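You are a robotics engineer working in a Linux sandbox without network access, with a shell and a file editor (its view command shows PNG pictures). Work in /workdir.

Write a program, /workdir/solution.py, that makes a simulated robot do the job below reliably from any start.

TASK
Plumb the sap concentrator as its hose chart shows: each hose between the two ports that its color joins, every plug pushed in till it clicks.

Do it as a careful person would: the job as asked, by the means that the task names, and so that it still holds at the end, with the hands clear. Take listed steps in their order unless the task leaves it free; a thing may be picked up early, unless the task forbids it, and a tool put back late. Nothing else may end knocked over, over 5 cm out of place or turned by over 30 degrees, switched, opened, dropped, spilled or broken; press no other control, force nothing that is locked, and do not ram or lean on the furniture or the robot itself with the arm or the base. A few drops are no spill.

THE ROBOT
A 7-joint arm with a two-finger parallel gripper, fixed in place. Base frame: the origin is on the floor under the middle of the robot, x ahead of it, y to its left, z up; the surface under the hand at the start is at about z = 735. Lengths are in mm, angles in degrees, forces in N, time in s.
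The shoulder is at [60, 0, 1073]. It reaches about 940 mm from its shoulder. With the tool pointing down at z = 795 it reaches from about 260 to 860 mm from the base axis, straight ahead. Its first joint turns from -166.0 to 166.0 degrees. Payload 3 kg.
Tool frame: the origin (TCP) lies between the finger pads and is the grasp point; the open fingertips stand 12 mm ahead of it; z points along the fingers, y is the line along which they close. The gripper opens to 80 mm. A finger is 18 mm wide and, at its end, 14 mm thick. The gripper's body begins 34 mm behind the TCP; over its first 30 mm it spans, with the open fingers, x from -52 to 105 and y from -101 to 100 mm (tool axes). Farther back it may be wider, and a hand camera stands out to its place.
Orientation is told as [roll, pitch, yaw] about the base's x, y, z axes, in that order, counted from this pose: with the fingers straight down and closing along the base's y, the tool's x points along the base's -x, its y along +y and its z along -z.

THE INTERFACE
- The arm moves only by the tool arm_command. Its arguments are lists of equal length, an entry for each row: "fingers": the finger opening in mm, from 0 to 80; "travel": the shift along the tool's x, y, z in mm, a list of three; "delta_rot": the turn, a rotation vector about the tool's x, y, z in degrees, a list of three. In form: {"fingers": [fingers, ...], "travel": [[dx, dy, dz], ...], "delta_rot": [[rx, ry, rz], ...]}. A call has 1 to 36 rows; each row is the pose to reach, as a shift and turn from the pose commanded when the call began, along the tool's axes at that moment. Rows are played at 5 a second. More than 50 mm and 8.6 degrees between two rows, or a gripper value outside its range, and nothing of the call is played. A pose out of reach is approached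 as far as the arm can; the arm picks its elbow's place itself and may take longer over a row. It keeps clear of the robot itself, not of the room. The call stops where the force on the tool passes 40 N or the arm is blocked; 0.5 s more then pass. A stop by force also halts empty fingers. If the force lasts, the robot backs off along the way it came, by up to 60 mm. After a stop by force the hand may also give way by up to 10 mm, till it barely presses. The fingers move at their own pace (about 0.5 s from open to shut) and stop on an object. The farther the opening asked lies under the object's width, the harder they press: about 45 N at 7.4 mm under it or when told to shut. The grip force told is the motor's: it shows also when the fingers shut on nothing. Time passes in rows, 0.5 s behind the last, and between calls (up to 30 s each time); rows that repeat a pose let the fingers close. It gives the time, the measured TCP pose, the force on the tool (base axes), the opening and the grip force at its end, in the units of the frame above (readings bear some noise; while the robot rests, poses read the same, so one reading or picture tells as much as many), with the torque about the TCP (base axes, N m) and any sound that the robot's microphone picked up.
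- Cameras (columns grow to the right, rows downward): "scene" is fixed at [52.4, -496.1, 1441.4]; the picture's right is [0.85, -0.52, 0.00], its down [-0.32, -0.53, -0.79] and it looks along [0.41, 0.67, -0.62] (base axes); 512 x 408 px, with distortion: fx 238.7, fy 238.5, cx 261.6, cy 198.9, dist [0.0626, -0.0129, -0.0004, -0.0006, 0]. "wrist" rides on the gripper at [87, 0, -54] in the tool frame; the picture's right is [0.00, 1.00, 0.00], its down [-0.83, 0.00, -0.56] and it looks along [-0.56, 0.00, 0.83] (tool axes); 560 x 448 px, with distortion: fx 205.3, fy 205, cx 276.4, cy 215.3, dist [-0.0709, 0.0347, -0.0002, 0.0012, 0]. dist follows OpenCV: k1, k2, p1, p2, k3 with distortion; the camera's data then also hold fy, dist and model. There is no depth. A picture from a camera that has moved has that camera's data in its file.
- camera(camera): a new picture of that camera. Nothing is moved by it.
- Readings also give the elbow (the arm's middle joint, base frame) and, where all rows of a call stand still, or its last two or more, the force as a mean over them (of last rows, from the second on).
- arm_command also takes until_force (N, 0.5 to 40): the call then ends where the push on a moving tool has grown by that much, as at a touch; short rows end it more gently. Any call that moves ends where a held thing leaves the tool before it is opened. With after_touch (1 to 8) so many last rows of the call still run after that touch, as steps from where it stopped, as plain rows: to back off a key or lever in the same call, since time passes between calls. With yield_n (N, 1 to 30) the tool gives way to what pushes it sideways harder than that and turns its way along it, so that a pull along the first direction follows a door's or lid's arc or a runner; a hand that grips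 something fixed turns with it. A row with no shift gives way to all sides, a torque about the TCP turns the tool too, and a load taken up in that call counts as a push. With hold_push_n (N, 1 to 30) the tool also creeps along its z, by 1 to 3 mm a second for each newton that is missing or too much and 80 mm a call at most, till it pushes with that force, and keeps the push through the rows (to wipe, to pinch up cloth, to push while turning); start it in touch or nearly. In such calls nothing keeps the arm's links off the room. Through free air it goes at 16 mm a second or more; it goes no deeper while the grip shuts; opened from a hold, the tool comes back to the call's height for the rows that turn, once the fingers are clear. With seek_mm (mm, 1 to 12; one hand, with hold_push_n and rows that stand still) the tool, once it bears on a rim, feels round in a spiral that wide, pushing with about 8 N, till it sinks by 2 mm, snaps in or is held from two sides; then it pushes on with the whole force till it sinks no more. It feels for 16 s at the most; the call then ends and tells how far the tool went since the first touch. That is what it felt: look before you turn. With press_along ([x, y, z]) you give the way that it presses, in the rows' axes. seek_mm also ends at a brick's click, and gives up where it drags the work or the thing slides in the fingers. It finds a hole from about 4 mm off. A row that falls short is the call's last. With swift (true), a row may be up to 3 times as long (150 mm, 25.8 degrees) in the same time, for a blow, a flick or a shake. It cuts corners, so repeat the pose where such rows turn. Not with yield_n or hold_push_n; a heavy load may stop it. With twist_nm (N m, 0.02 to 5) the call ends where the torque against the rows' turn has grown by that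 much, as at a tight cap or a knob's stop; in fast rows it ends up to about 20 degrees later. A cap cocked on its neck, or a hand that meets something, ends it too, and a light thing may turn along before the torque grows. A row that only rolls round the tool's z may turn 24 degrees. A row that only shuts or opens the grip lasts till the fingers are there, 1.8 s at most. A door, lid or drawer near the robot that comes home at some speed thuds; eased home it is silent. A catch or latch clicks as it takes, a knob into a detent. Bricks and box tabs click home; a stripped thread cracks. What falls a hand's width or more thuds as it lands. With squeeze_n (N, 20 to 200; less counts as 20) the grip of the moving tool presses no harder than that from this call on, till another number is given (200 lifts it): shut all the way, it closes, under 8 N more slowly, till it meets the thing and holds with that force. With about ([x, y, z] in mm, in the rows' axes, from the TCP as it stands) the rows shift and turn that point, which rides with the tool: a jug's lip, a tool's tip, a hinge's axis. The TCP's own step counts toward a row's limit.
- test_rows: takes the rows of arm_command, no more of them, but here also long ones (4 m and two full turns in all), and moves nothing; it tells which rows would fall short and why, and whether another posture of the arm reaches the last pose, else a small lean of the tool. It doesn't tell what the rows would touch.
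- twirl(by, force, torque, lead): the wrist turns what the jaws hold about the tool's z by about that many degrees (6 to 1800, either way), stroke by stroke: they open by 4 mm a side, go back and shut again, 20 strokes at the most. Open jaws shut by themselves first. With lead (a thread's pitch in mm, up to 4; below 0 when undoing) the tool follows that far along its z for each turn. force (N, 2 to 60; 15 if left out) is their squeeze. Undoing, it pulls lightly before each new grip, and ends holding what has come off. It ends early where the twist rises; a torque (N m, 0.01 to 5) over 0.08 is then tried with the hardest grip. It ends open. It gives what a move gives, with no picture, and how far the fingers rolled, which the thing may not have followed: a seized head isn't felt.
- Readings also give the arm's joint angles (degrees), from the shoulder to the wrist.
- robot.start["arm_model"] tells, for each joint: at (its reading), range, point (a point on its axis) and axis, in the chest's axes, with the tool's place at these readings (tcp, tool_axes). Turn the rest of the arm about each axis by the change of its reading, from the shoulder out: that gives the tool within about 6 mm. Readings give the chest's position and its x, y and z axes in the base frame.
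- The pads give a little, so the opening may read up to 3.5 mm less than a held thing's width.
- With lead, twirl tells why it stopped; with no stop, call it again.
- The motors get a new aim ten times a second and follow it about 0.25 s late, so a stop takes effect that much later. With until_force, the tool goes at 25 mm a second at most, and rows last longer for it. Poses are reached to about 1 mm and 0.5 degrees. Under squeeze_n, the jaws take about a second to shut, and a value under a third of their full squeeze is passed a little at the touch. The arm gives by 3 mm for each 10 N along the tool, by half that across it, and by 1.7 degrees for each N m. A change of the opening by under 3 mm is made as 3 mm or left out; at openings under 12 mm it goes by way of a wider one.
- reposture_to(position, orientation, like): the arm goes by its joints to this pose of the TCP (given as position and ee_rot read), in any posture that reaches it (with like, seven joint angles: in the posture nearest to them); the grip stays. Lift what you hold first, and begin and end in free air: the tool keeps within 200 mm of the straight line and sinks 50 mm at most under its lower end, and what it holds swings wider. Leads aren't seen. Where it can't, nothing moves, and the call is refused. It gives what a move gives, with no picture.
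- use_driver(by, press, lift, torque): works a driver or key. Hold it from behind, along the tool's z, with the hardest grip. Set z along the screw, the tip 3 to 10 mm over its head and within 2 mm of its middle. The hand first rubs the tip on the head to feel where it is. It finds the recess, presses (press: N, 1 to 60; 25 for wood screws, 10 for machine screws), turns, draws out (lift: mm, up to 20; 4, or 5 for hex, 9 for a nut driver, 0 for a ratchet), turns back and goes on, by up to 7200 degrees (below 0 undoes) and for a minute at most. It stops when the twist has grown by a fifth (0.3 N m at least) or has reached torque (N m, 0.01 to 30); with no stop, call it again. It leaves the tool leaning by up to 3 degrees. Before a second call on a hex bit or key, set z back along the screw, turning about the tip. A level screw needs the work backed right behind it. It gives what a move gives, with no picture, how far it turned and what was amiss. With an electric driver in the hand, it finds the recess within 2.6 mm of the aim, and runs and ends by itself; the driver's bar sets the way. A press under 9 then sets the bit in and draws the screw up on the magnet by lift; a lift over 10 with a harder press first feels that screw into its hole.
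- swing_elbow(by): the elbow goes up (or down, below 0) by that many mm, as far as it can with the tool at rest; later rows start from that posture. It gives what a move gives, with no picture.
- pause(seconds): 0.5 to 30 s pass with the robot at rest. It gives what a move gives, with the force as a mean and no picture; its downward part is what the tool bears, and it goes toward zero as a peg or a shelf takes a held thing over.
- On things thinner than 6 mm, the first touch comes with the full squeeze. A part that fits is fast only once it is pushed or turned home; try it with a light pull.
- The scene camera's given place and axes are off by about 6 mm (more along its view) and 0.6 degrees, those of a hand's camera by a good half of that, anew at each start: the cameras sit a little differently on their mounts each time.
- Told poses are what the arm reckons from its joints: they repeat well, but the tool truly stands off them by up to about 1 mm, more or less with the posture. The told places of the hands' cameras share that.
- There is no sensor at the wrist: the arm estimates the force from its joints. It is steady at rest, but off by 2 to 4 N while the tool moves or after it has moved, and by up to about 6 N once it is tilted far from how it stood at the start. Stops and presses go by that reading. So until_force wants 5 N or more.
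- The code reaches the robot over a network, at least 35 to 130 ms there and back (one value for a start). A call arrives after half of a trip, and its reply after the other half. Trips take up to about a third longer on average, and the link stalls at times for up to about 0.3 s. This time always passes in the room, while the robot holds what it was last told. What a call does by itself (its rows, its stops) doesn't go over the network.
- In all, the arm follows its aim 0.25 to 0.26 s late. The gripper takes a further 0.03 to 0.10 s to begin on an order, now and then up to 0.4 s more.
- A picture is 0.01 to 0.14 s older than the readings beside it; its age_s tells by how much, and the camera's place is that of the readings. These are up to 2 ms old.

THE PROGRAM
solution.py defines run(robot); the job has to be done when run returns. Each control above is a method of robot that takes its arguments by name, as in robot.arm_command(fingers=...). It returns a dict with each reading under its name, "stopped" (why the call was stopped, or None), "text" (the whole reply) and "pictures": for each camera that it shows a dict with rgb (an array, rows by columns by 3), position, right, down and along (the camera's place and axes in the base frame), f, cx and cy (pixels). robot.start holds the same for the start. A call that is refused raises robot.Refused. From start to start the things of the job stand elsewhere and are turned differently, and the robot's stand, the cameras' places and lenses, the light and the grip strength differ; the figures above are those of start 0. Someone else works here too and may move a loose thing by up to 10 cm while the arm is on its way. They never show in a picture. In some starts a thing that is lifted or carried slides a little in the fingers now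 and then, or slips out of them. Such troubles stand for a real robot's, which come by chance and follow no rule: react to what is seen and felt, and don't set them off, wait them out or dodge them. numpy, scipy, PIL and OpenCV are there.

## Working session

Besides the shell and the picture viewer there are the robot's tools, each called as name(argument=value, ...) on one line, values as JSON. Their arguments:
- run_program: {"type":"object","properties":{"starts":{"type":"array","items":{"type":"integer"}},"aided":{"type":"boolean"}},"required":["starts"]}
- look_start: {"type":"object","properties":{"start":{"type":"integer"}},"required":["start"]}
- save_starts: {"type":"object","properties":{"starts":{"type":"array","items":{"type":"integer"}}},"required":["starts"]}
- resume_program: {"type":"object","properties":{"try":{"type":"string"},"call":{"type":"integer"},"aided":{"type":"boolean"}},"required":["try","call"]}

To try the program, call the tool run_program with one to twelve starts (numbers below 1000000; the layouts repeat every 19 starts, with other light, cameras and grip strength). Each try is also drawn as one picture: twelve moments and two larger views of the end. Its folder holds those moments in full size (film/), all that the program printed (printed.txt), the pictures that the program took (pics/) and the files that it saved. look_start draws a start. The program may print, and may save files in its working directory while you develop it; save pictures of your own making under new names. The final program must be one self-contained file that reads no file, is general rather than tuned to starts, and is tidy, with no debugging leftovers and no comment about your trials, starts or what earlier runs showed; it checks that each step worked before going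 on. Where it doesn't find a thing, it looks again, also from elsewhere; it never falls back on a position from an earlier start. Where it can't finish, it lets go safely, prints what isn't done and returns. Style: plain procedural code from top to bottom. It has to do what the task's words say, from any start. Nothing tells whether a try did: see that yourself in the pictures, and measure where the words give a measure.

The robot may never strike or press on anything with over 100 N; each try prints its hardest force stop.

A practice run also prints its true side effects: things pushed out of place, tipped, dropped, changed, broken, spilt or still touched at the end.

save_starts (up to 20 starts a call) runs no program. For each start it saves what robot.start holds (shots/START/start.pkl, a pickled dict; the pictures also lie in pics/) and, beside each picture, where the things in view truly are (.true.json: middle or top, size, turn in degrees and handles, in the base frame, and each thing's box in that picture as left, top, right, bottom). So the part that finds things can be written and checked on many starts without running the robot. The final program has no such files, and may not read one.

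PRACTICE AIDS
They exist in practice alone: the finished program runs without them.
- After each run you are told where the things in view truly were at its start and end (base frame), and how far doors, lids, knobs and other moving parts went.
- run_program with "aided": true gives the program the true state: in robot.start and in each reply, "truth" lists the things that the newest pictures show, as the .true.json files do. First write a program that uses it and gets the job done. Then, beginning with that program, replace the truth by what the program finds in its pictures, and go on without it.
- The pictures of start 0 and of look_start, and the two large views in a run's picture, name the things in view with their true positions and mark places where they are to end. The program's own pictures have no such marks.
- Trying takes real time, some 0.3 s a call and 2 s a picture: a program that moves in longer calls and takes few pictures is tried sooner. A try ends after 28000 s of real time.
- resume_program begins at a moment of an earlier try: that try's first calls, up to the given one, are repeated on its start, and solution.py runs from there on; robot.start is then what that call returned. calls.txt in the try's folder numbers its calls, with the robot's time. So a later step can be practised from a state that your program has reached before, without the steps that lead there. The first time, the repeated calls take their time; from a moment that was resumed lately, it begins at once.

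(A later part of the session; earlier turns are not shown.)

View /workdir/runs/045_start1009/film.png

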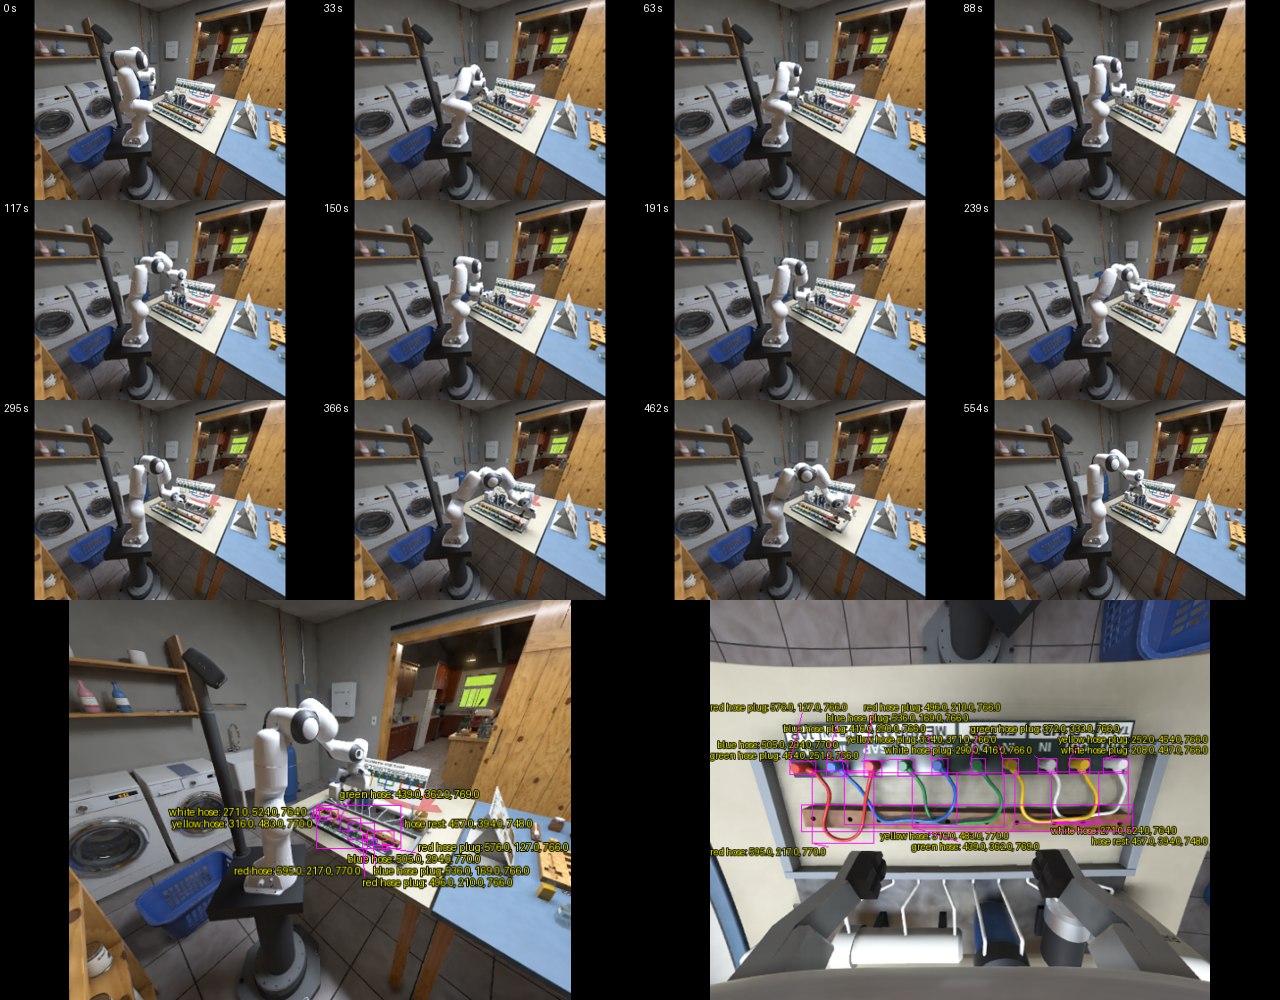

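```bash
cd /workdir; ls runs/045_start1009/pics | grep png | head -14 | tr '\n' ' '; ls runs/045_start1009/pics | grep png | tail -4 | tr '\n' ' '; cat work/grid.py
```

```text
000_scene.png 000_wrist.png 002_wrist.png 005_wrist.png 007_wrist.png 009_wrist.png 012_wrist.png 014_wrist.png 016_wrist.png 019_wrist.png 023_wrist.png 025_wrist.png 038_wrist.png 049_wrist.png 362_wrist.png 365_wrist.png 367_wrist.png 369_wrist.png import sys,numpy as np,cv2
out=sys.argv[1]; cols=int(sys.argv[2]); sc=float(sys.argv[3]); ims=[]
for f in sys.argv[4:]:
    im=cv2.imread(f); c=np.zeros((448,560,3),np.uint8); h,w=min(448,im.shape[0]),min(560,im.shape[1]); c[:h,:w]=im[:h,:w]
    c=cv2.resize(c,None,fx=sc,fy=sc,interpolation=cv2.INTER_CUBIC if sc>=1 else cv2.INTER_AREA); cv2.putText(c,f.split('/')[-1],(5,c.shape[0]-8),0,.6,(0,255,255),2); ims.append(c)
while len(ims)%cols: ims.append(np.zeros_like(ims[0]))
cv2.imwrite(out,np.vstack([np.hstack(ims[i:i+cols]) for i in range(0,len(ims),cols)]))
```

```bash
cd /workdir/runs/045_start1009/pics; ls | grep png | tail -7 | tr '\n' ' '; python3 - <<'E'
import cv2,glob,numpy as np
a=cv2.imread('019_wrist.png'); f=sorted(glob.glob('*_wrist.png'))[-6]; b=cv2.imread(f); print(f)
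a=cv2.rotate(a[:260],cv2.ROTATE_180); b=cv2.rotate(b[60:300],cv2.ROTATE_180)
cv2.imwrite('/workdir/work/g.png',cv2.resize(np.vstack([a,b]),None,fx=2,fy=2,interpolation=cv2.INTER_CUBIC))
c=cv2.imread('019_wrist.png'); cv2.imwrite('/workdir/work/g.png',cv2.resize(np.vstack([cv2.rotate(c[130:400],cv2.ROTATE_180),b]),None,fx=2,fy=2,interpolation=cv2.INTER_CUBIC))
E
```

```text
356_wrist.png 358_wrist.png 360_wrist.png 362_wrist.png 365_wrist.png 367_wrist.png 369_wrist.png 358_wrist.png
```

View /workdir/work/g.png

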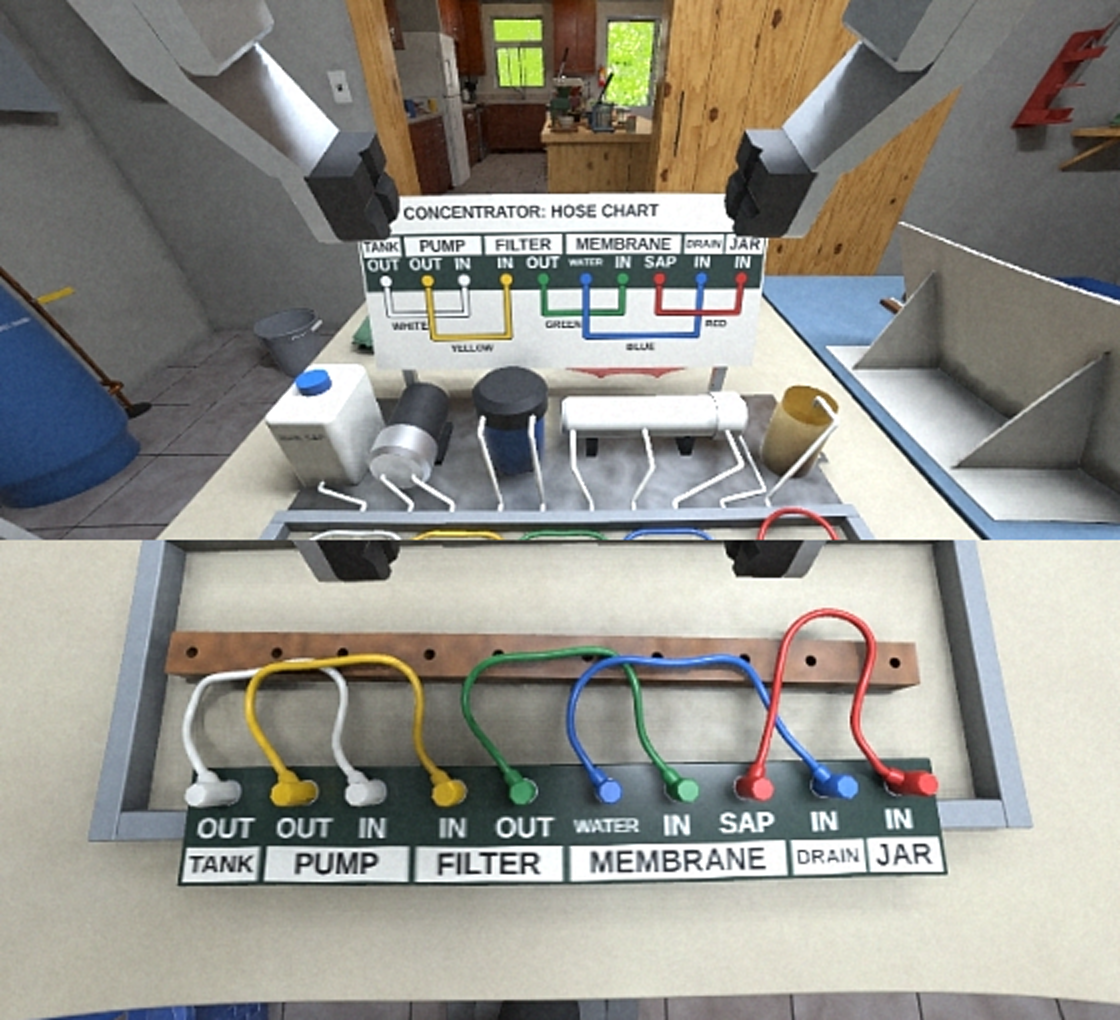

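run_program(starts=[1012,1013,1014,1015,1016,1017,1018,1019,1020,1021,1022,1023], aided=false)

```text
start 1012: the program ran to its end; ended at 515 s after 313 calls; force stops 0; side effects: none; picture: runs/046_start1012/film.png
truly, at the start (base frame, mm): white hose middle [281.0, 771.0, 751.0]; white hose plug middle [249.0, 687.0, 766.0], turned -45.0 degrees; yellow hose middle [372.0, 680.0, 751.0]; yellow hose plug middle [288.0, 648.0, 766.0], turned -45.0 degrees; yellow hose plug middle [339.0, 597.0, 766.0], turned -45.0 degrees; green hose middle [462.0, 590.0, 751.0]; green hose plug middle [379.0, 557.0, 766.0], turned -45.0 degrees; green hose plug middle [430.0, 506.0, 766.0], turned -45.0 degrees; blue hose middle [553.0, 499.0, 751.0]; blue hose plug middle [469.0, 467.0, 766.0], turned -45.0 degrees; blue hose plug middle [520.0, 416.0, 766.0], turned -45.0 degrees; red hose middle [627.0, 342.0, 759.0]; red hose plug middle [561.0, 376.0, 766.0], turned -52.0 degrees; red hose plug middle [619.0, 283.0, 743.0], turned 96.0 degrees; hose rest middle [401.0, 528.0, 748.0], turned -45.0 degrees
truly, at the end (base frame, mm): white hose middle [240.0, 710.0, 769.0]; white hose plug middle [172.0, 674.0, 766.0], turned -7.0 degrees; white hose plug middle [254.0, 592.0, 766.0], turned 5.0 degrees; yellow hose middle [285.0, 666.0, 772.0]; yellow hose plug middle [216.0, 630.0, 766.0], turned -7.0 degrees; yellow hose plug middle [298.0, 548.0, 766.0], turned -7.0 degrees; green hose middle [409.0, 545.0, 770.0]; green hose plug middle [337.0, 510.0, 766.0], turned -7.0 degrees; green hose plug middle [419.0, 428.0, 766.0], turned -7.0 degrees; blue hose middle [469.0, 476.0, 773.0]; blue hose plug middle [380.0, 466.0, 766.0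], turned -7.0 degrees; blue hose plug middle [501.0, 346.0, 766.0], turned -7.0 degrees; red hose middle [532.0, 357.0, 784.0]; red hose plug middle [460.0, 388.0, 766.0], turned -60.0 degrees; red hose plug middle [541.0, 294.0, 766.0], turned 158.0 degrees; hose rest middle [400.0, 530.0, 748.0], turned -45.0 degrees
All ten plugs have clicked into their ports.

start 1013: the program ran to its end; ended at 393 s after 248 calls; force stops 0; side effects: none; picture: runs/046_start1013/film.png
truly, at the start (base frame, mm): white hose middle [389.0, 685.0, 751.0]; white hose plug middle [300.0, 659.0, 766.0], turned -44.0 degrees; white hose plug middle [353.0, 609.0, 766.0], turned -44.0 degrees; yellow hose middle [482.0, 595.0, 751.0]; yellow hose plug middle [393.0, 571.0, 766.0], turned -44.0 degrees; yellow hose plug middle [445.0, 521.0, 766.0], turned -44.0 degrees; green hose middle [574.0, 506.0, 751.0]; green hose plug middle [486.0, 483.0, 766.0], turned -44.0 degrees; green hose plug middle [538.0, 433.0, 766.0], turned -44.0 degrees; blue hose middle [667.0, 417.0, 751.0]; blue hose plug middle [579.0, 395.0, 766.0], turned -44.0 degrees; blue hose plug middle [631.0, 345.0, 766.0], turned -44.0 degrees; red hose middle [759.0, 328.0, 751.0]; red hose plug middle [672.0, 306.0, 766.0], turned -43.0 degrees; red hose plug middle [724.0, 257.0, 766.0], turned -44.0 degrees; hose rest middle [509.0, 454.0, 748.0], turned -44.0 degrees
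truly, at the end (base frame, mm): white hose middle [349.0, 600.0, 770.0]; white hose plug middle [279.0, 568.0, 766.0], turned -7.0 degrees; white hose plug middle [359.0, 486.0, 766.0], turned 12.0 degrees; yellow hose middle [398.0, 555.0, 773.0]; yellow hose plug middle [322.0, 524.0, 766.0], turned -8.0 degrees; yellow hose plug middle [404.0, 443.0, 766.0], turned -6.0 degrees; green hose middle [520.0, 434.0, 771.0]; green hose plug middle [443.0, 404.0, 766.0], turned -7.0 degrees; green hose plug middle [525.0, 322.0, 766.0], turned -7.0 degrees; blue hose middle [581.0, 365.0, 772.0]; blue hose plug middle [486.0, 360.0, 766.0], turned -8.0 degrees; blue hose plug middle [607.0, 240.0, 766.0], turned -7.0 degrees; red hose middle [683.0, 265.0, 762.0]; red hose plug middle [567.0, 280.0, 766.0], turned -79.0 degrees; red hose plug middle [652.0, 196.0, 766.0], turned -44.0 degrees; hose rest middle [506.0, 454.0, 748.0], turned -44.0 degrees
All ten plugs have clicked into their ports.

start 1014: the program ran to its end; ended at 395 s after 242 calls; force stops 0; side effects: none; picture: runs/046_start1014/film.png
truly, at the start (base frame, mm): white hose middle [402.0, 754.0, 751.0]; white hose plug middle [320.0, 728.0, 766.0], turned -45.0 degrees; white hose plug middle [370.0, 676.0, 766.0], turned -46.0 degrees; yellow hose middle [492.0, 663.0, 751.0]; yellow hose plug middle [410.0, 636.0, 766.0], turned -45.0 degrees; yellow hose plug middle [460.0, 585.0, 766.0], turned -46.0 degrees; green hose middle [582.0, 572.0, 751.0]; green hose plug middle [499.0, 545.0, 766.0], turned -45.0 degrees; green hose plug middle [550.0, 494.0, 766.0], turned -46.0 degrees; blue hose middle [672.0, 481.0, 751.0]; blue hose plug middle [589.0, 454.0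, 766.0], turned -45.0 degrees; blue hose plug middle [640.0, 402.0, 766.0], turned -46.0 degrees; red hose middle [762.0, 390.0, 751.0]; red hose plug middle [679.0, 362.0, 766.0], turned -45.0 degrees; red hose plug middle [729.0, 311.0, 766.0], turned -46.0 degrees; hose rest middle [521.0, 516.0, 748.0], turned -45.0 degrees
truly, at the end (base frame, mm): white hose middle [331.0, 677.0, 765.0]; white hose plug middle [278.0, 639.0, 766.0], turned -7.0 degrees; white hose plug middle [360.0, 557.0, 766.0], turned -3.0 degrees; yellow hose middle [388.0, 629.0, 772.0]; yellow hose plug middle [322.0, 595.0, 766.0], turned -7.0 degrees; yellow hose plug middle [404.0, 513.0, 766.0], turned -7.0 degrees; green hose middle [512.0, 509.0, 771.0]; green hose plug middle [443.0, 475.0, 766.0], turned -7.0 degrees; green hose plug middle [525.0, 393.0, 766.0], turned -7.0 degrees; blue hose middle [573.0, 440.0, 772.0]; blue hose plug middle [486.0, 431.0, 766.0], turned -6.0 degrees; blue hose plug middle [607.0, 311.0, 766.0], turned -6.0 degrees; red hose middle [676.0, 357.0, 771.0]; red hose plug middle [567.0, 351.0, 766.0], turned -75.0 degrees; red hose plug middle [652.0, 267.0, 766.0], turned -43.0 degrees; hose rest middle [519.0, 510.0, 748.0], turned -44.0 degrees
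All ten plugs have clicked into their ports.

start 1015: the program ran to its end; ended at 380 s after 242 calls; force stops 0; side effects: none; picture: runs/046_start1015/film.png
truly, at the start (base frame, mm): white hose middle [402.0, 604.0, 751.0]; white hose plug middle [324.0, 568.0, 766.0], turned -42.0 degrees; white hose plug middle [377.0, 520.0, 766.0], turned -42.0 degrees; yellow hose middle [497.0, 517.0, 751.0]; yellow hose plug middle [419.0, 482.0, 766.0], turned -42.0 degrees; yellow hose plug middle [473.0, 434.0, 766.0], turned -42.0 degrees; green hose middle [591.0, 430.0, 750.0]; green hose plug middle [515.0, 397.0, 766.0], turned -42.0 degrees; green hose plug middle [568.0, 349.0, 766.0], turned -42.0 degrees; blue hose middle [684.0, 343.0, 750.0]; blue hose plug middle [610.0, 312.0, 766.0], turned -42.0 degrees; blue hose plug middle [664.0, 264.0, 766.0], turned -42.0 degrees; red hose middle [777.0, 255.0, 750.0]; red hose plug middle [706.0, 227.0, 766.0], turned -42.0 degrees; red hose plug middle [759.0, 179.0, 766.0], turned -42.0 degrees
truly, at the end (base frame, mm): white hose middle [339.0, 535.0, 764.0]; white hose plug middle [279.0, 498.0, 766.0], turned -7.0 degrees; white hose plug middle [361.0, 416.0, 766.0], turned -7.0 degrees; yellow hose middle [391.0, 487.0, 771.0]; yellow hose plug middle [322.0, 453.0, 766.0], turned -7.0 degrees; yellow hose plug middle [405.0, 372.0, 766.0], turned -15.0 degrees; green hose middle [507.0, 368.0, 770.0]; green hose plug middle [443.0, 333.0, 766.0], turned -7.0 degrees; green hose plug middle [525.0, 251.0, 766.0], turned -7.0 degrees; blue hose middle [568.0, 297.0, 769.0]; blue hose plug middle [486.0, 290.0, 766.0], turned -7.0 degrees; blue hose plug middle [607.0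, 169.0, 766.0], turned -7.0 degrees; red hose middle [672.0, 206.0, 768.0]; red hose plug middle [567.0, 209.0, 766.0], turned -87.0 degrees; red hose plug middle [652.0, 126.0, 766.0], turned -43.0 degrees; hose rest middle [537.0, 371.0, 748.0], turned -42.0 degrees
All ten plugs have clicked into their ports.

start 1016: the program ran to its end; ended at 469 s after 285 calls; force stops 0; side effects: none; picture: runs/046_start1016/film.png
truly, at the start (base frame, mm): white hose middle [359.0, 568.0, 751.0]; white hose plug middle [279.0, 529.0, 766.0], turned -40.0 degrees; white hose plug middle [334.0, 482.0, 766.0], turned -41.0 degrees; yellow hose middle [457.0, 481.0, 751.0]; yellow hose plug middle [376.0, 446.0, 766.0], turned -41.0 degrees; yellow hose plug middle [431.0, 399.0, 766.0], turned -41.0 degrees; green hose middle [552.0, 396.0, 751.0]; green hose plug middle [473.0, 363.0, 766.0], turned -41.0 degrees; green hose plug middle [528.0, 316.0, 766.0], turned -41.0 degrees; blue hose middle [646.0, 309.0, 750.0]; blue hose plug middle [571.0, 279.0, 766.0], turned -40.0 degrees; blue hose plug middle [625.0, 233.0, 766.0], turned -41.0 degrees; red hose middle [741.0, 223.0, 751.0]; red hose plug middle [668.0, 196.0, 766.0], turned -40.0 degrees; red hose plug middle [723.0, 149.0, 766.0], turned -41.0 degrees
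truly, at the end (base frame, mm): white hose middle [314.0, 498.0, 770.0]; white hose plug middle [243.0, 462.0, 766.0], turned -7.0 degrees; white hose plug middle [325.0, 380.0, 766.0], turned -7.0 degrees; yellow hose middle [354.0, 453.0, 772.0]; yellow hose plug middle [287.0, 418.0, 766.0], turned -7.0 degrees; yellow hose plug middle [369.0, 336.0, 766.0], turned -11.0 degrees; green hose middle [476.0, 331.0, 771.0]; green hose plug middle [407.0, 298.0, 766.0], turned -7.0 degrees; green hose plug middle [489.0, 216.0, 766.0], turned -7.0 degrees; blue hose middle [535.0, 261.0, 769.0]; blue hose plug middle [451.0, 254.0, 766.0], turned -7.0 degrees; blue hose plug middle [571.0, 134.0, 766.0], turned -7.0 degrees; red hose middle [640.0, 163.0, 767.0]; red hose plug middle [532.0, 173.0, 766.0], turned -91.0 degrees; red hose plug middle [616.0, 90.0, 766.0], turned -43.0 degrees; hose rest middle [494.0, 338.0, 748.0], turned -40.0 degrees
A plug has slipped out of the fingers.
All ten plugs have clicked into their ports.

start 1017: the program ran to its end; ended at 504 s after 318 calls; force stops 0; side effects: none; picture: runs/046_start1017/film.png
truly, at the start (base frame, mm): white hose middle [329.0, 687.0, 751.0]; white hose plug middle [244.0, 662.0, 766.0], turned -44.0 degrees; white hose plug middle [296.0, 612.0, 766.0], turned -45.0 degrees; yellow hose middle [420.0, 596.0, 751.0]; yellow hose plug middle [336.0, 573.0, 766.0], turned -44.0 degrees; yellow hose plug middle [387.0, 522.0, 766.0], turned -45.0 degrees; green hose middle [511.0, 507.0, 751.0]; green hose plug middle [427.0, 483.0, 766.0], turned -44.0 degrees; green hose plug middle [478.0, 432.0, 766.0], turned -45.0 degrees; blue hose middle [602.0, 417.0,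 750.0]; blue hose plug middle [518.0, 393.0, 766.0], turned -44.0 degrees; blue hose plug middle [570.0, 343.0, 766.0], turned -45.0 degrees; red hose middle [693.0, 327.0, 751.0]; red hose plug middle [610.0, 303.0, 766.0], turned -44.0 degrees; red hose plug middle [661.0, 253.0, 766.0], turned -45.0 degrees; hose rest middle [449.0, 454.0, 748.0], turned -44.0 degrees
truly, at the end (base frame, mm): white hose middle [253.0, 606.0, 764.0]; white hose plug middle [208.0, 569.0, 766.0], turned -5.0 degrees; white hose plug middle [289.0, 486.0, 766.0], turned 6.0 degrees; yellow hose middle [318.0, 557.0, 773.0]; yellow hose plug middle [252.0, 524.0, 766.0], turned -7.0 degrees; yellow hose plug middle [334.0, 442.0, 766.0], turned -7.0 degrees; green hose middle [442.0, 436.0, 771.0]; green hose plug middle [372.0, 404.0, 766.0], turned -7.0 degrees; green hose plug middle [454.0, 322.0, 766.0], turned -7.0 degrees; blue hose middle [503.0, 368.0, 771.0]; blue hose plug middle [416.0, 360.0, 766.0], turned -7.0 degrees; blue hose plug middle [536.0, 240.0, 766.0], turned -7.0 degrees; red hose middle [614.0, 254.0, 765.0]; red hose plug middle [496.0, 280.0, 766.0], turned -78.0 degrees; red hose plug middle [581.0, 196.0, 766.0], turned -45.0 degrees; hose rest middle [439.0, 438.0, 748.0], turned -44.0 degrees
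A plug has slipped out of the fingers.
A plug has slipped out of the fingers.
All ten plugs have clicked into their ports.

start 1018: the program ran to its end; ended at 389 s after 234 calls; force stops 0; side effects: none; picture: runs/046_start1018/film.png
truly, at the start (base frame, mm): white hose middle [358.0, 610.0, 758.0]; white hose plug middle [309.0, 579.0, 766.0], turned -52.0 degrees; white hose plug middle [354.0, 523.0, 766.0], turned -52.0 degrees; yellow hose middle [465.0, 495.0, 750.0]; yellow hose plug middle [389.0, 479.0, 766.0], turned -51.0 degrees; yellow hose plug middle [434.0, 423.0, 766.0], turned -52.0 degrees; green hose middle [549.0, 399.0, 750.0]; green hose plug middle [468.0, 379.0, 766.0], turned -51.0 degrees; green hose plug middle [513.0, 323.0, 766.0], turned -51.0 degrees; blue hose middle [633.0, 301.0, 751.0]; blue hose plug middle [548.0, 279.0, 766.0], turned -51.0 degrees; blue hose plug middle [593.0, 223.0, 766.0], turned -51.0 degrees; red hose middle [715.0, 202.0, 751.0]; red hose plug middle [628.0, 179.0, 766.0], turned -51.0 degrees; red hose plug middle [673.0, 122.0, 766.0], turned -51.0 degrees; hose rest middle [487.0, 348.0, 748.0], turned -51.0 degrees
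truly, at the end (base frame, mm): white hose middle [270.0, 488.0, 754.0]; white hose plug middle [243.0, 462.0, 766.0], turned -8.0 degrees; white hose plug middle [325.0, 380.0, 766.0], turned -3.0 degrees; yellow hose middle [348.0, 447.0, 763.0]; yellow hose plug middle [287.0, 418.0, 766.0], turned -7.0 degrees; yellow hose plug middle [369.0, 336.0, 766.0], turned -7.0 degrees; green hose middle [471.0, 332.0, 770.0]; green hose plug middle [407.0, 298.0, 766.0], turned -7.0 degrees; green hose plug middle [489.0, 216.0, 766.0], turned -7.0 degrees; blue hose middle [541.0, 262.0, 773.0]; blue hose plug middle [451.0, 254.0, 766.0], turned -7.0 degrees; blue hose plug middle [571.0, 134.0, 766.0], turned -7.0 degrees; red hose middle [642.0, 181.0, 770.0]; red hose plug middle [531.0, 175.0, 766.0], turned -71.0 degrees; red hose plug middle [617.0, 90.0, 766.0], turned -55.0 degrees; hose rest middle [488.0, 349.0, 748.0], turned -52.0 degrees
All ten plugs have clicked into their ports.

start 1019: the program ran to its end; ended at 592 s after 358 calls; force stops 2, the hardest at 41 N; side effects: none; picture: runs/046_start1019/film.png
truly, at the start (base frame, mm): white hose middle [347.0, 539.0, 750.0]; white hose plug middle [279.0, 510.0, 766.0], turned -50.0 degrees; white hose plug middle [326.0, 455.0, 766.0], turned -50.0 degrees; yellow hose middle [433.0, 443.0, 751.0]; yellow hose plug middle [362.0, 412.0, 766.0], turned -50.0 degrees; yellow hose plug middle [409.0, 358.0, 766.0], turned -50.0 degrees; green hose middle [519.0, 347.0, 751.0]; green hose plug middle [445.0, 315.0, 766.0], turned -50.0 degrees; green hose plug middle [491.0, 260.0, 766.0], turned -50.0 degrees; blue hose middle [613.0, 243.0, 751.0]; blue hose plug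 middle [527.0, 217.0, 766.0], turned -49.0 degrees; blue hose plug middle [574.0, 162.0, 766.0], turned -50.0 degrees; red hose middle [696.0, 146.0, 751.0]; red hose plug middle [611.0, 120.0, 766.0], turned -50.0 degrees; red hose plug middle [657.0, 65.0, 766.0], turned -50.0 degrees; hose rest middle [464.0, 284.0, 748.0], turned -50.0 degrees
truly, at the end (base frame, mm): white hose middle [262.0, 462.0, 764.0]; white hose plug middle [208.0, 427.0, 766.0], turned -8.0 degrees; white hose plug middle [290.0, 345.0, 766.0], turned -7.0 degrees; yellow hose middle [313.0, 417.0, 771.0]; yellow hose plug middle [252.0, 383.0, 766.0], turned -7.0 degrees; yellow hose plug middle [335.0, 300.0, 766.0], turned -24.0 degrees; green hose middle [433.0, 300.0, 771.0]; green hose plug middle [372.0, 263.0, 766.0], turned -8.0 degrees; green hose plug middle [454.0, 181.0, 766.0], turned -7.0 degrees; blue hose middle [508.0, 223.0, 780.0]; blue hose plug middle [416.0, 219.0, 766.0], turned -7.0 degrees; blue hose plug middle [536.0, 99.0, 766.0], turned -6.0 degrees; red hose middle [604.0, 150.0, 770.0]; red hose plug middle [496.0, 140.0, 766.0], turned -63.0 degrees; red hose plug middle [581.0, 54.0, 766.0], turned -51.0 degrees; hose rest middle [468.0, 288.0, 748.0], turned -50.0 degrees
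A plug has slipped out of the fingers.
All ten plugs have clicked into their ports.

start 1020: the program ran to its end; ended at 403 s after 240 calls; force stops 0; side effects: none; picture: runs/046_start1020/film.png
truly, at the start (base frame, mm): white hose middle [302.0, 682.0, 751.0]; white hose plug middle [223.0, 639.0, 766.0], turned -38.0 degrees; white hose plug middle [280.0, 595.0, 766.0], turned -38.0 degrees; yellow hose middle [412.0, 592.0, 751.0]; yellow hose plug middle [325.0, 561.0, 766.0], turned -38.0 degrees; yellow hose plug middle [382.0, 517.0, 766.0], turned -38.0 degrees; green hose middle [511.0, 510.0, 751.0]; green hose plug middle [426.0, 483.0, 766.0], turned -37.0 degrees; green hose plug middle [483.0, 439.0, 766.0], turned -38.0 degrees; blue hose middle [608.0, 426.0, 750.0]; blue hose plug middle [528.0, 405.0, 766.0], turned -37.0 degrees; blue hose plug middle [585.0, 361.0, 766.0], turned -37.0 degrees; red hose middle [704.0, 342.0, 752.0]; red hose plug middle [629.0, 327.0, 766.0], turned -37.0 degrees; red hose plug middle [686.0, 283.0, 766.0], turned -37.0 degrees; hose rest middle [452.0, 457.0, 748.0], turned -38.0 degrees
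truly, at the end (base frame, mm): white hose middle [275.0, 603.0, 769.0]; white hose plug middle [208.0, 568.0, 766.0], turned -7.0 degrees; white hose plug middle [289.0, 486.0, 766.0], turned 9.0 degrees; yellow hose middle [328.0, 554.0, 773.0]; yellow hose plug middle [252.0, 525.0, 766.0], turned -7.0 degrees; yellow hose plug middle [334.0, 442.0, 766.0], turned -7.0 degrees; green hose middle [448.0, 430.0, 771.0]; green hose plug middle [372.0, 404.0, 766.0], turned -7.0 degrees; green hose plug middle [454.0, 322.0, 766.0], turned -7.0 degrees; blue hose middle [502.0, 359.0, 764.0]; blue hose plug middle [416.0, 360.0, 766.0], turned -6.0 degrees; blue hose plug middle [536.0, 240.0, 766.0], turned -6.0 degrees; red hose middle [600.0, 254.0, 753.0]; red hose plug middle [496.0, 279.0, 766.0], turned -95.0 degrees; red hose plug middle [581.0, 197.0, 766.0], turned -39.0 degrees; hose rest middle [454.0, 456.0, 748.0], turned -38.0 degrees
All ten plugs have clicked into their ports.

start 1021: the program ran to its end; ended at 619 s after 354 calls; force stops 0; side effects: none; picture: runs/046_start1021/film.png
truly, at the start (base frame, mm): white hose middle [257.0, 545.0, 768.0]; white hose plug middle [224.0, 533.0, 744.0], turned 100.0 degrees; white hose plug middle [318.0, 477.0, 766.0], turned -20.0 degrees; yellow hose middle [443.0, 468.0, 751.0]; yellow hose plug middle [359.0, 435.0, 766.0], turned -45.0 degrees; yellow hose plug middle [410.0, 384.0, 766.0], turned -45.0 degrees; green hose middle [533.0, 377.0, 751.0]; green hose plug middle [450.0, 345.0, 766.0], turned -45.0 degrees; green hose plug middle [501.0, 294.0, 766.0], turned -45.0 degrees; blue hose middle [624.0, 287.0, 751.0]; blue hose plug middle [540.0, 254.0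, 766.0], turned -45.0 degrees; blue hose plug middle [591.0, 203.0, 766.0], turned -45.0 degrees; red hose middle [714.0, 196.0, 751.0]; red hose plug middle [631.0, 164.0, 766.0], turned -45.0 degrees; red hose plug middle [682.0, 113.0, 766.0], turned -45.0 degrees; hose rest middle [472.0, 316.0, 748.0], turned -45.0 degrees
truly, at the end (base frame, mm): white hose middle [261.0, 440.0, 776.0]; white hose plug middle [244.0, 453.0, 767.0], turned -159.0 degrees; white hose plug middle [326.0, 380.0, 766.0], turned -18.0 degrees; yellow hose middle [407.0, 405.0, 771.0]; yellow hose plug middle [291.0, 414.0, 766.0], turned -83.0 degrees; yellow hose plug middle [373.0, 332.0, 766.0], turned -83.0 degrees; green hose middle [527.0, 284.0, 775.0]; green hose plug middle [411.0, 294.0, 766.0], turned -78.0 degrees; green hose plug middle [493.0, 212.0, 766.0], turned -82.0 degrees; blue hose middle [584.0, 222.0, 772.0]; blue hose plug middle [455.0, 250.0, 766.0], turned -83.0 degrees; blue hose plug middle [575.0, 130.0, 766.0], turned -82.0 degrees; red hose middle [650.0, 157.0, 770.0]; red hose plug middle [531.0, 172.0, 766.0], turned -99.0 degrees; red hose plug middle [618.0, 87.0, 766.0], turned -83.0 degrees; hose rest middle [472.0, 317.0, 748.0], turned -45.0 degrees
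All ten plugs have clicked into their ports.

start 1022: the program ran to its end; ended at 410 s after 238 calls; force stops 0; side effects: none; picture: runs/046_start1022/film.png
truly, at the start (base frame, mm): white hose middle [404.0, 683.0, 751.0]; white hose plug middle [324.0, 651.0, 766.0], turned -41.0 degrees; white hose plug middle [378.0, 604.0, 766.0], turned -41.0 degrees; yellow hose middle [498.0, 596.0, 750.0]; yellow hose plug middle [420.0, 567.0, 766.0], turned -41.0 degrees; yellow hose plug middle [474.0, 519.0, 766.0], turned -42.0 degrees; green hose middle [592.0, 509.0, 750.0]; green hose plug middle [516.0, 482.0, 766.0], turned -41.0 degrees; green hose plug middle [570.0, 435.0, 766.0], turned -41.0 degrees; blue hose middle [686.0, 422.0, 751.0]; blue hose plug middle [612.0, 398.0, 766.0], turned -41.0 degrees; blue hose plug middle [666.0, 350.0, 766.0], turned -42.0 degrees; red hose middle [785.0, 325.0, 753.0]; red hose plug middle [708.0, 313.0, 766.0], turned -41.0 degrees; red hose plug middle [762.0, 265.0, 766.0], turned -42.0 degrees
truly, at the end (base frame, mm): white hose middle [337.0, 605.0, 766.0]; white hose plug middle [279.0, 568.0, 766.0], turned -7.0 degrees; white hose plug middle [361.0, 486.0, 766.0], turned -7.0 degrees; yellow hose middle [391.0, 555.0, 771.0]; yellow hose plug middle [322.0, 524.0, 766.0], turned -6.0 degrees; yellow hose plug middle [405.0, 442.0, 766.0], turned -10.0 degrees; green hose middle [507.0, 433.0, 770.0]; green hose plug middle [442.0, 404.0, 766.0], turned -5.0 degrees; green hose plug middle [525.0, 322.0, 766.0], turned -7.0 degrees; blue hose middle [566.0, 362.0, 764.0]; blue hose plug middle [486.0, 360.0, 766.0], turned -6.0 degrees; blue hose plug middle [607.0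, 240.0, 766.0], turned -6.0 degrees; red hose middle [672.0, 259.0, 754.0]; red hose plug middle [567.0, 279.0, 766.0], turned -90.0 degrees; red hose plug middle [652.0, 197.0, 766.0], turned -39.0 degrees; hose rest middle [539.0, 451.0, 748.0], turned -40.0 degrees
All ten plugs have clicked into their ports.

start 1023: the program ran to its end; ended at 386 s after 239 calls; force stops 0; side effects: none; picture: runs/046_start1023/film.png
truly, at the start (base frame, mm): white hose middle [336.0, 760.0, 750.0]; white hose plug middle [257.0, 739.0, 766.0], turned -47.0 degrees; white hose plug middle [306.0, 686.0, 766.0], turned -48.0 degrees; yellow hose middle [425.0, 667.0, 750.0]; yellow hose plug middle [344.0, 645.0, 766.0], turned -47.0 degrees; yellow hose plug middle [393.0, 592.0, 766.0], turned -48.0 degrees; green hose middle [513.0, 575.0, 751.0]; green hose plug middle [431.0, 551.0, 766.0], turned -47.0 degrees; green hose plug middle [479.0, 498.0, 766.0], turned -48.0 degrees; blue hose middle [601.0, 482.0, 751.0]; blue hose plug middle [517.0, 456.0, 766.0], turned -47.0 degrees; blue hose plug middle [566.0, 403.0, 766.0], turned -47.0 degrees; red hose middle [688.0, 388.0, 751.0]; red hose plug middle [604.0, 362.0, 766.0], turned -47.0 degrees; red hose plug middle [652.0, 309.0, 766.0], turned -47.0 degrees
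truly, at the end (base frame, mm): white hose middle [271.0, 670.0, 768.0]; white hose plug middle [208.0, 639.0, 766.0], turned -7.0 degrees; white hose plug middle [289.0, 557.0, 766.0], turned -3.0 degrees; yellow hose middle [317.0, 627.0, 771.0]; yellow hose plug middle [252.0, 595.0, 766.0], turned -7.0 degrees; yellow hose plug middle [334.0, 513.0, 766.0], turned -7.0 degrees; green hose middle [440.0, 508.0, 770.0]; green hose plug middle [372.0, 475.0, 766.0], turned -7.0 degrees; green hose plug middle [454.0, 393.0, 766.0], turned -7.0 degrees; blue hose middle [502.0, 440.0, 772.0]; blue hose plug middle [416.0, 431.0, 766.0], turned -7.0 degrees; blue hose plug middle [536.0, 311.0, 766.0], turned -7.0 degrees; red hose middle [606.0, 357.0, 771.0]; red hose plug middle [496.0, 351.0, 766.0], turned -75.0 degrees; red hose plug middle [581.0, 267.0, 766.0], turned -47.0 degrees; hose rest middle [454.0, 521.0, 748.0], turned -48.0 degrees
All ten plugs have clicked into their ports.
```

```bash
cd /workdir; cmp solution.py work/bak/final_045.py && echo same; python3 - <<'E'
import cv2,glob,numpy as np
ims=[]
for s in range(1012,1024):
    f=sorted(glob.glob(f'/workdir/runs/046_start{s}/pics/*_wrist.png'))[-6]
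    b=cv2.rotate(cv2.imread(f)[70:250,50:510],cv2.ROTATE_180).copy()
    cv2.putText(b,str(s),(4,172),0,.6,(0,0,255),2); ims.append(b)
cv2.imwrite('/workdir/work/g.png',np.vstack([np.hstack(ims[i:i+3]) for i in range(0,12,3)]))
E
```

```text
same
```

View /workdir/work/g.png

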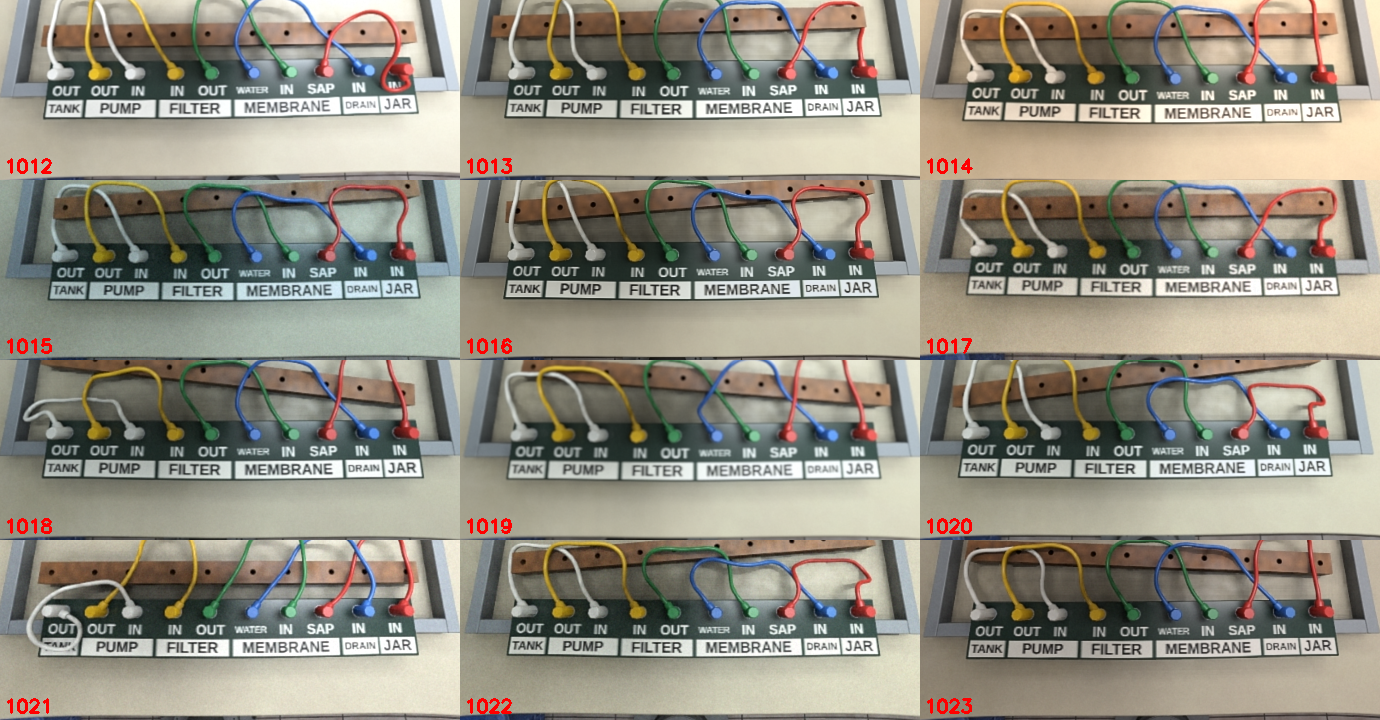

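View /workdir/runs/046_start1019/film.png

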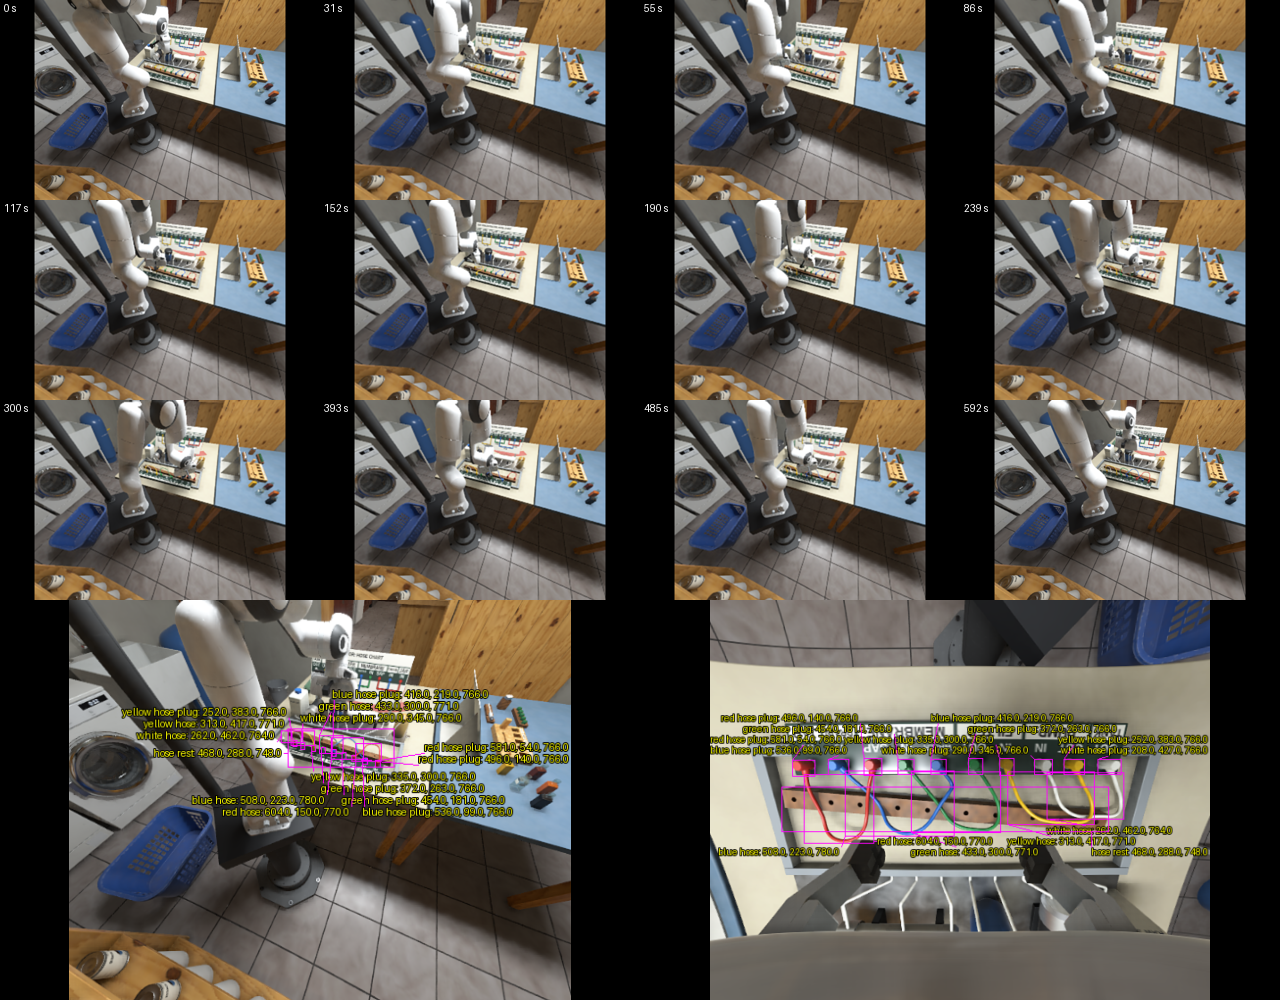

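```bash
cd /workdir; cmp solution.py runs/046_start1023/solution.py && cmp solution.py runs/045_start1000/solution.py && echo "identical to the tested file"; python3 -m py_compile solution.py && echo compiles; echo "-- imports"; grep -nE "^(import|from) " solution.py; echo "-- file access / aids / leftovers"; grep -nE "open\(|pickle|truth|imread|imwrite|np\.load|np\.save|job\.note|dev\(|TODO|sleep" solution.py; echo "-- prints"; grep -n "print(" solution.py; echo "-- slips"; grep -c slipped runs/04[56]_start*/printed.txt | grep -v ":0"
```

```text
identical to the tested file
compiles
-- imports
6:from itertools import product
7:from types import SimpleNamespace
9:import cv2
10:import numpy as np
11:from scipy.ndimage import gaussian_filter1d
12:from scipy.optimize import least_squares
13:from scipy.spatial.transform import Rotation
-- file access / aids / leftovers
-- prints
104:        print("A plug has slipped out of the fingers.")
1245:    print(f"Not done: {undone}." if undone else "All ten plugs have clicked into their ports.")
-- slips
runs/045_start1009/printed.txt:1
runs/046_start1016/printed.txt:1
runs/046_start1017/printed.txt:2
runs/046_start1019/printed.txt:1
```

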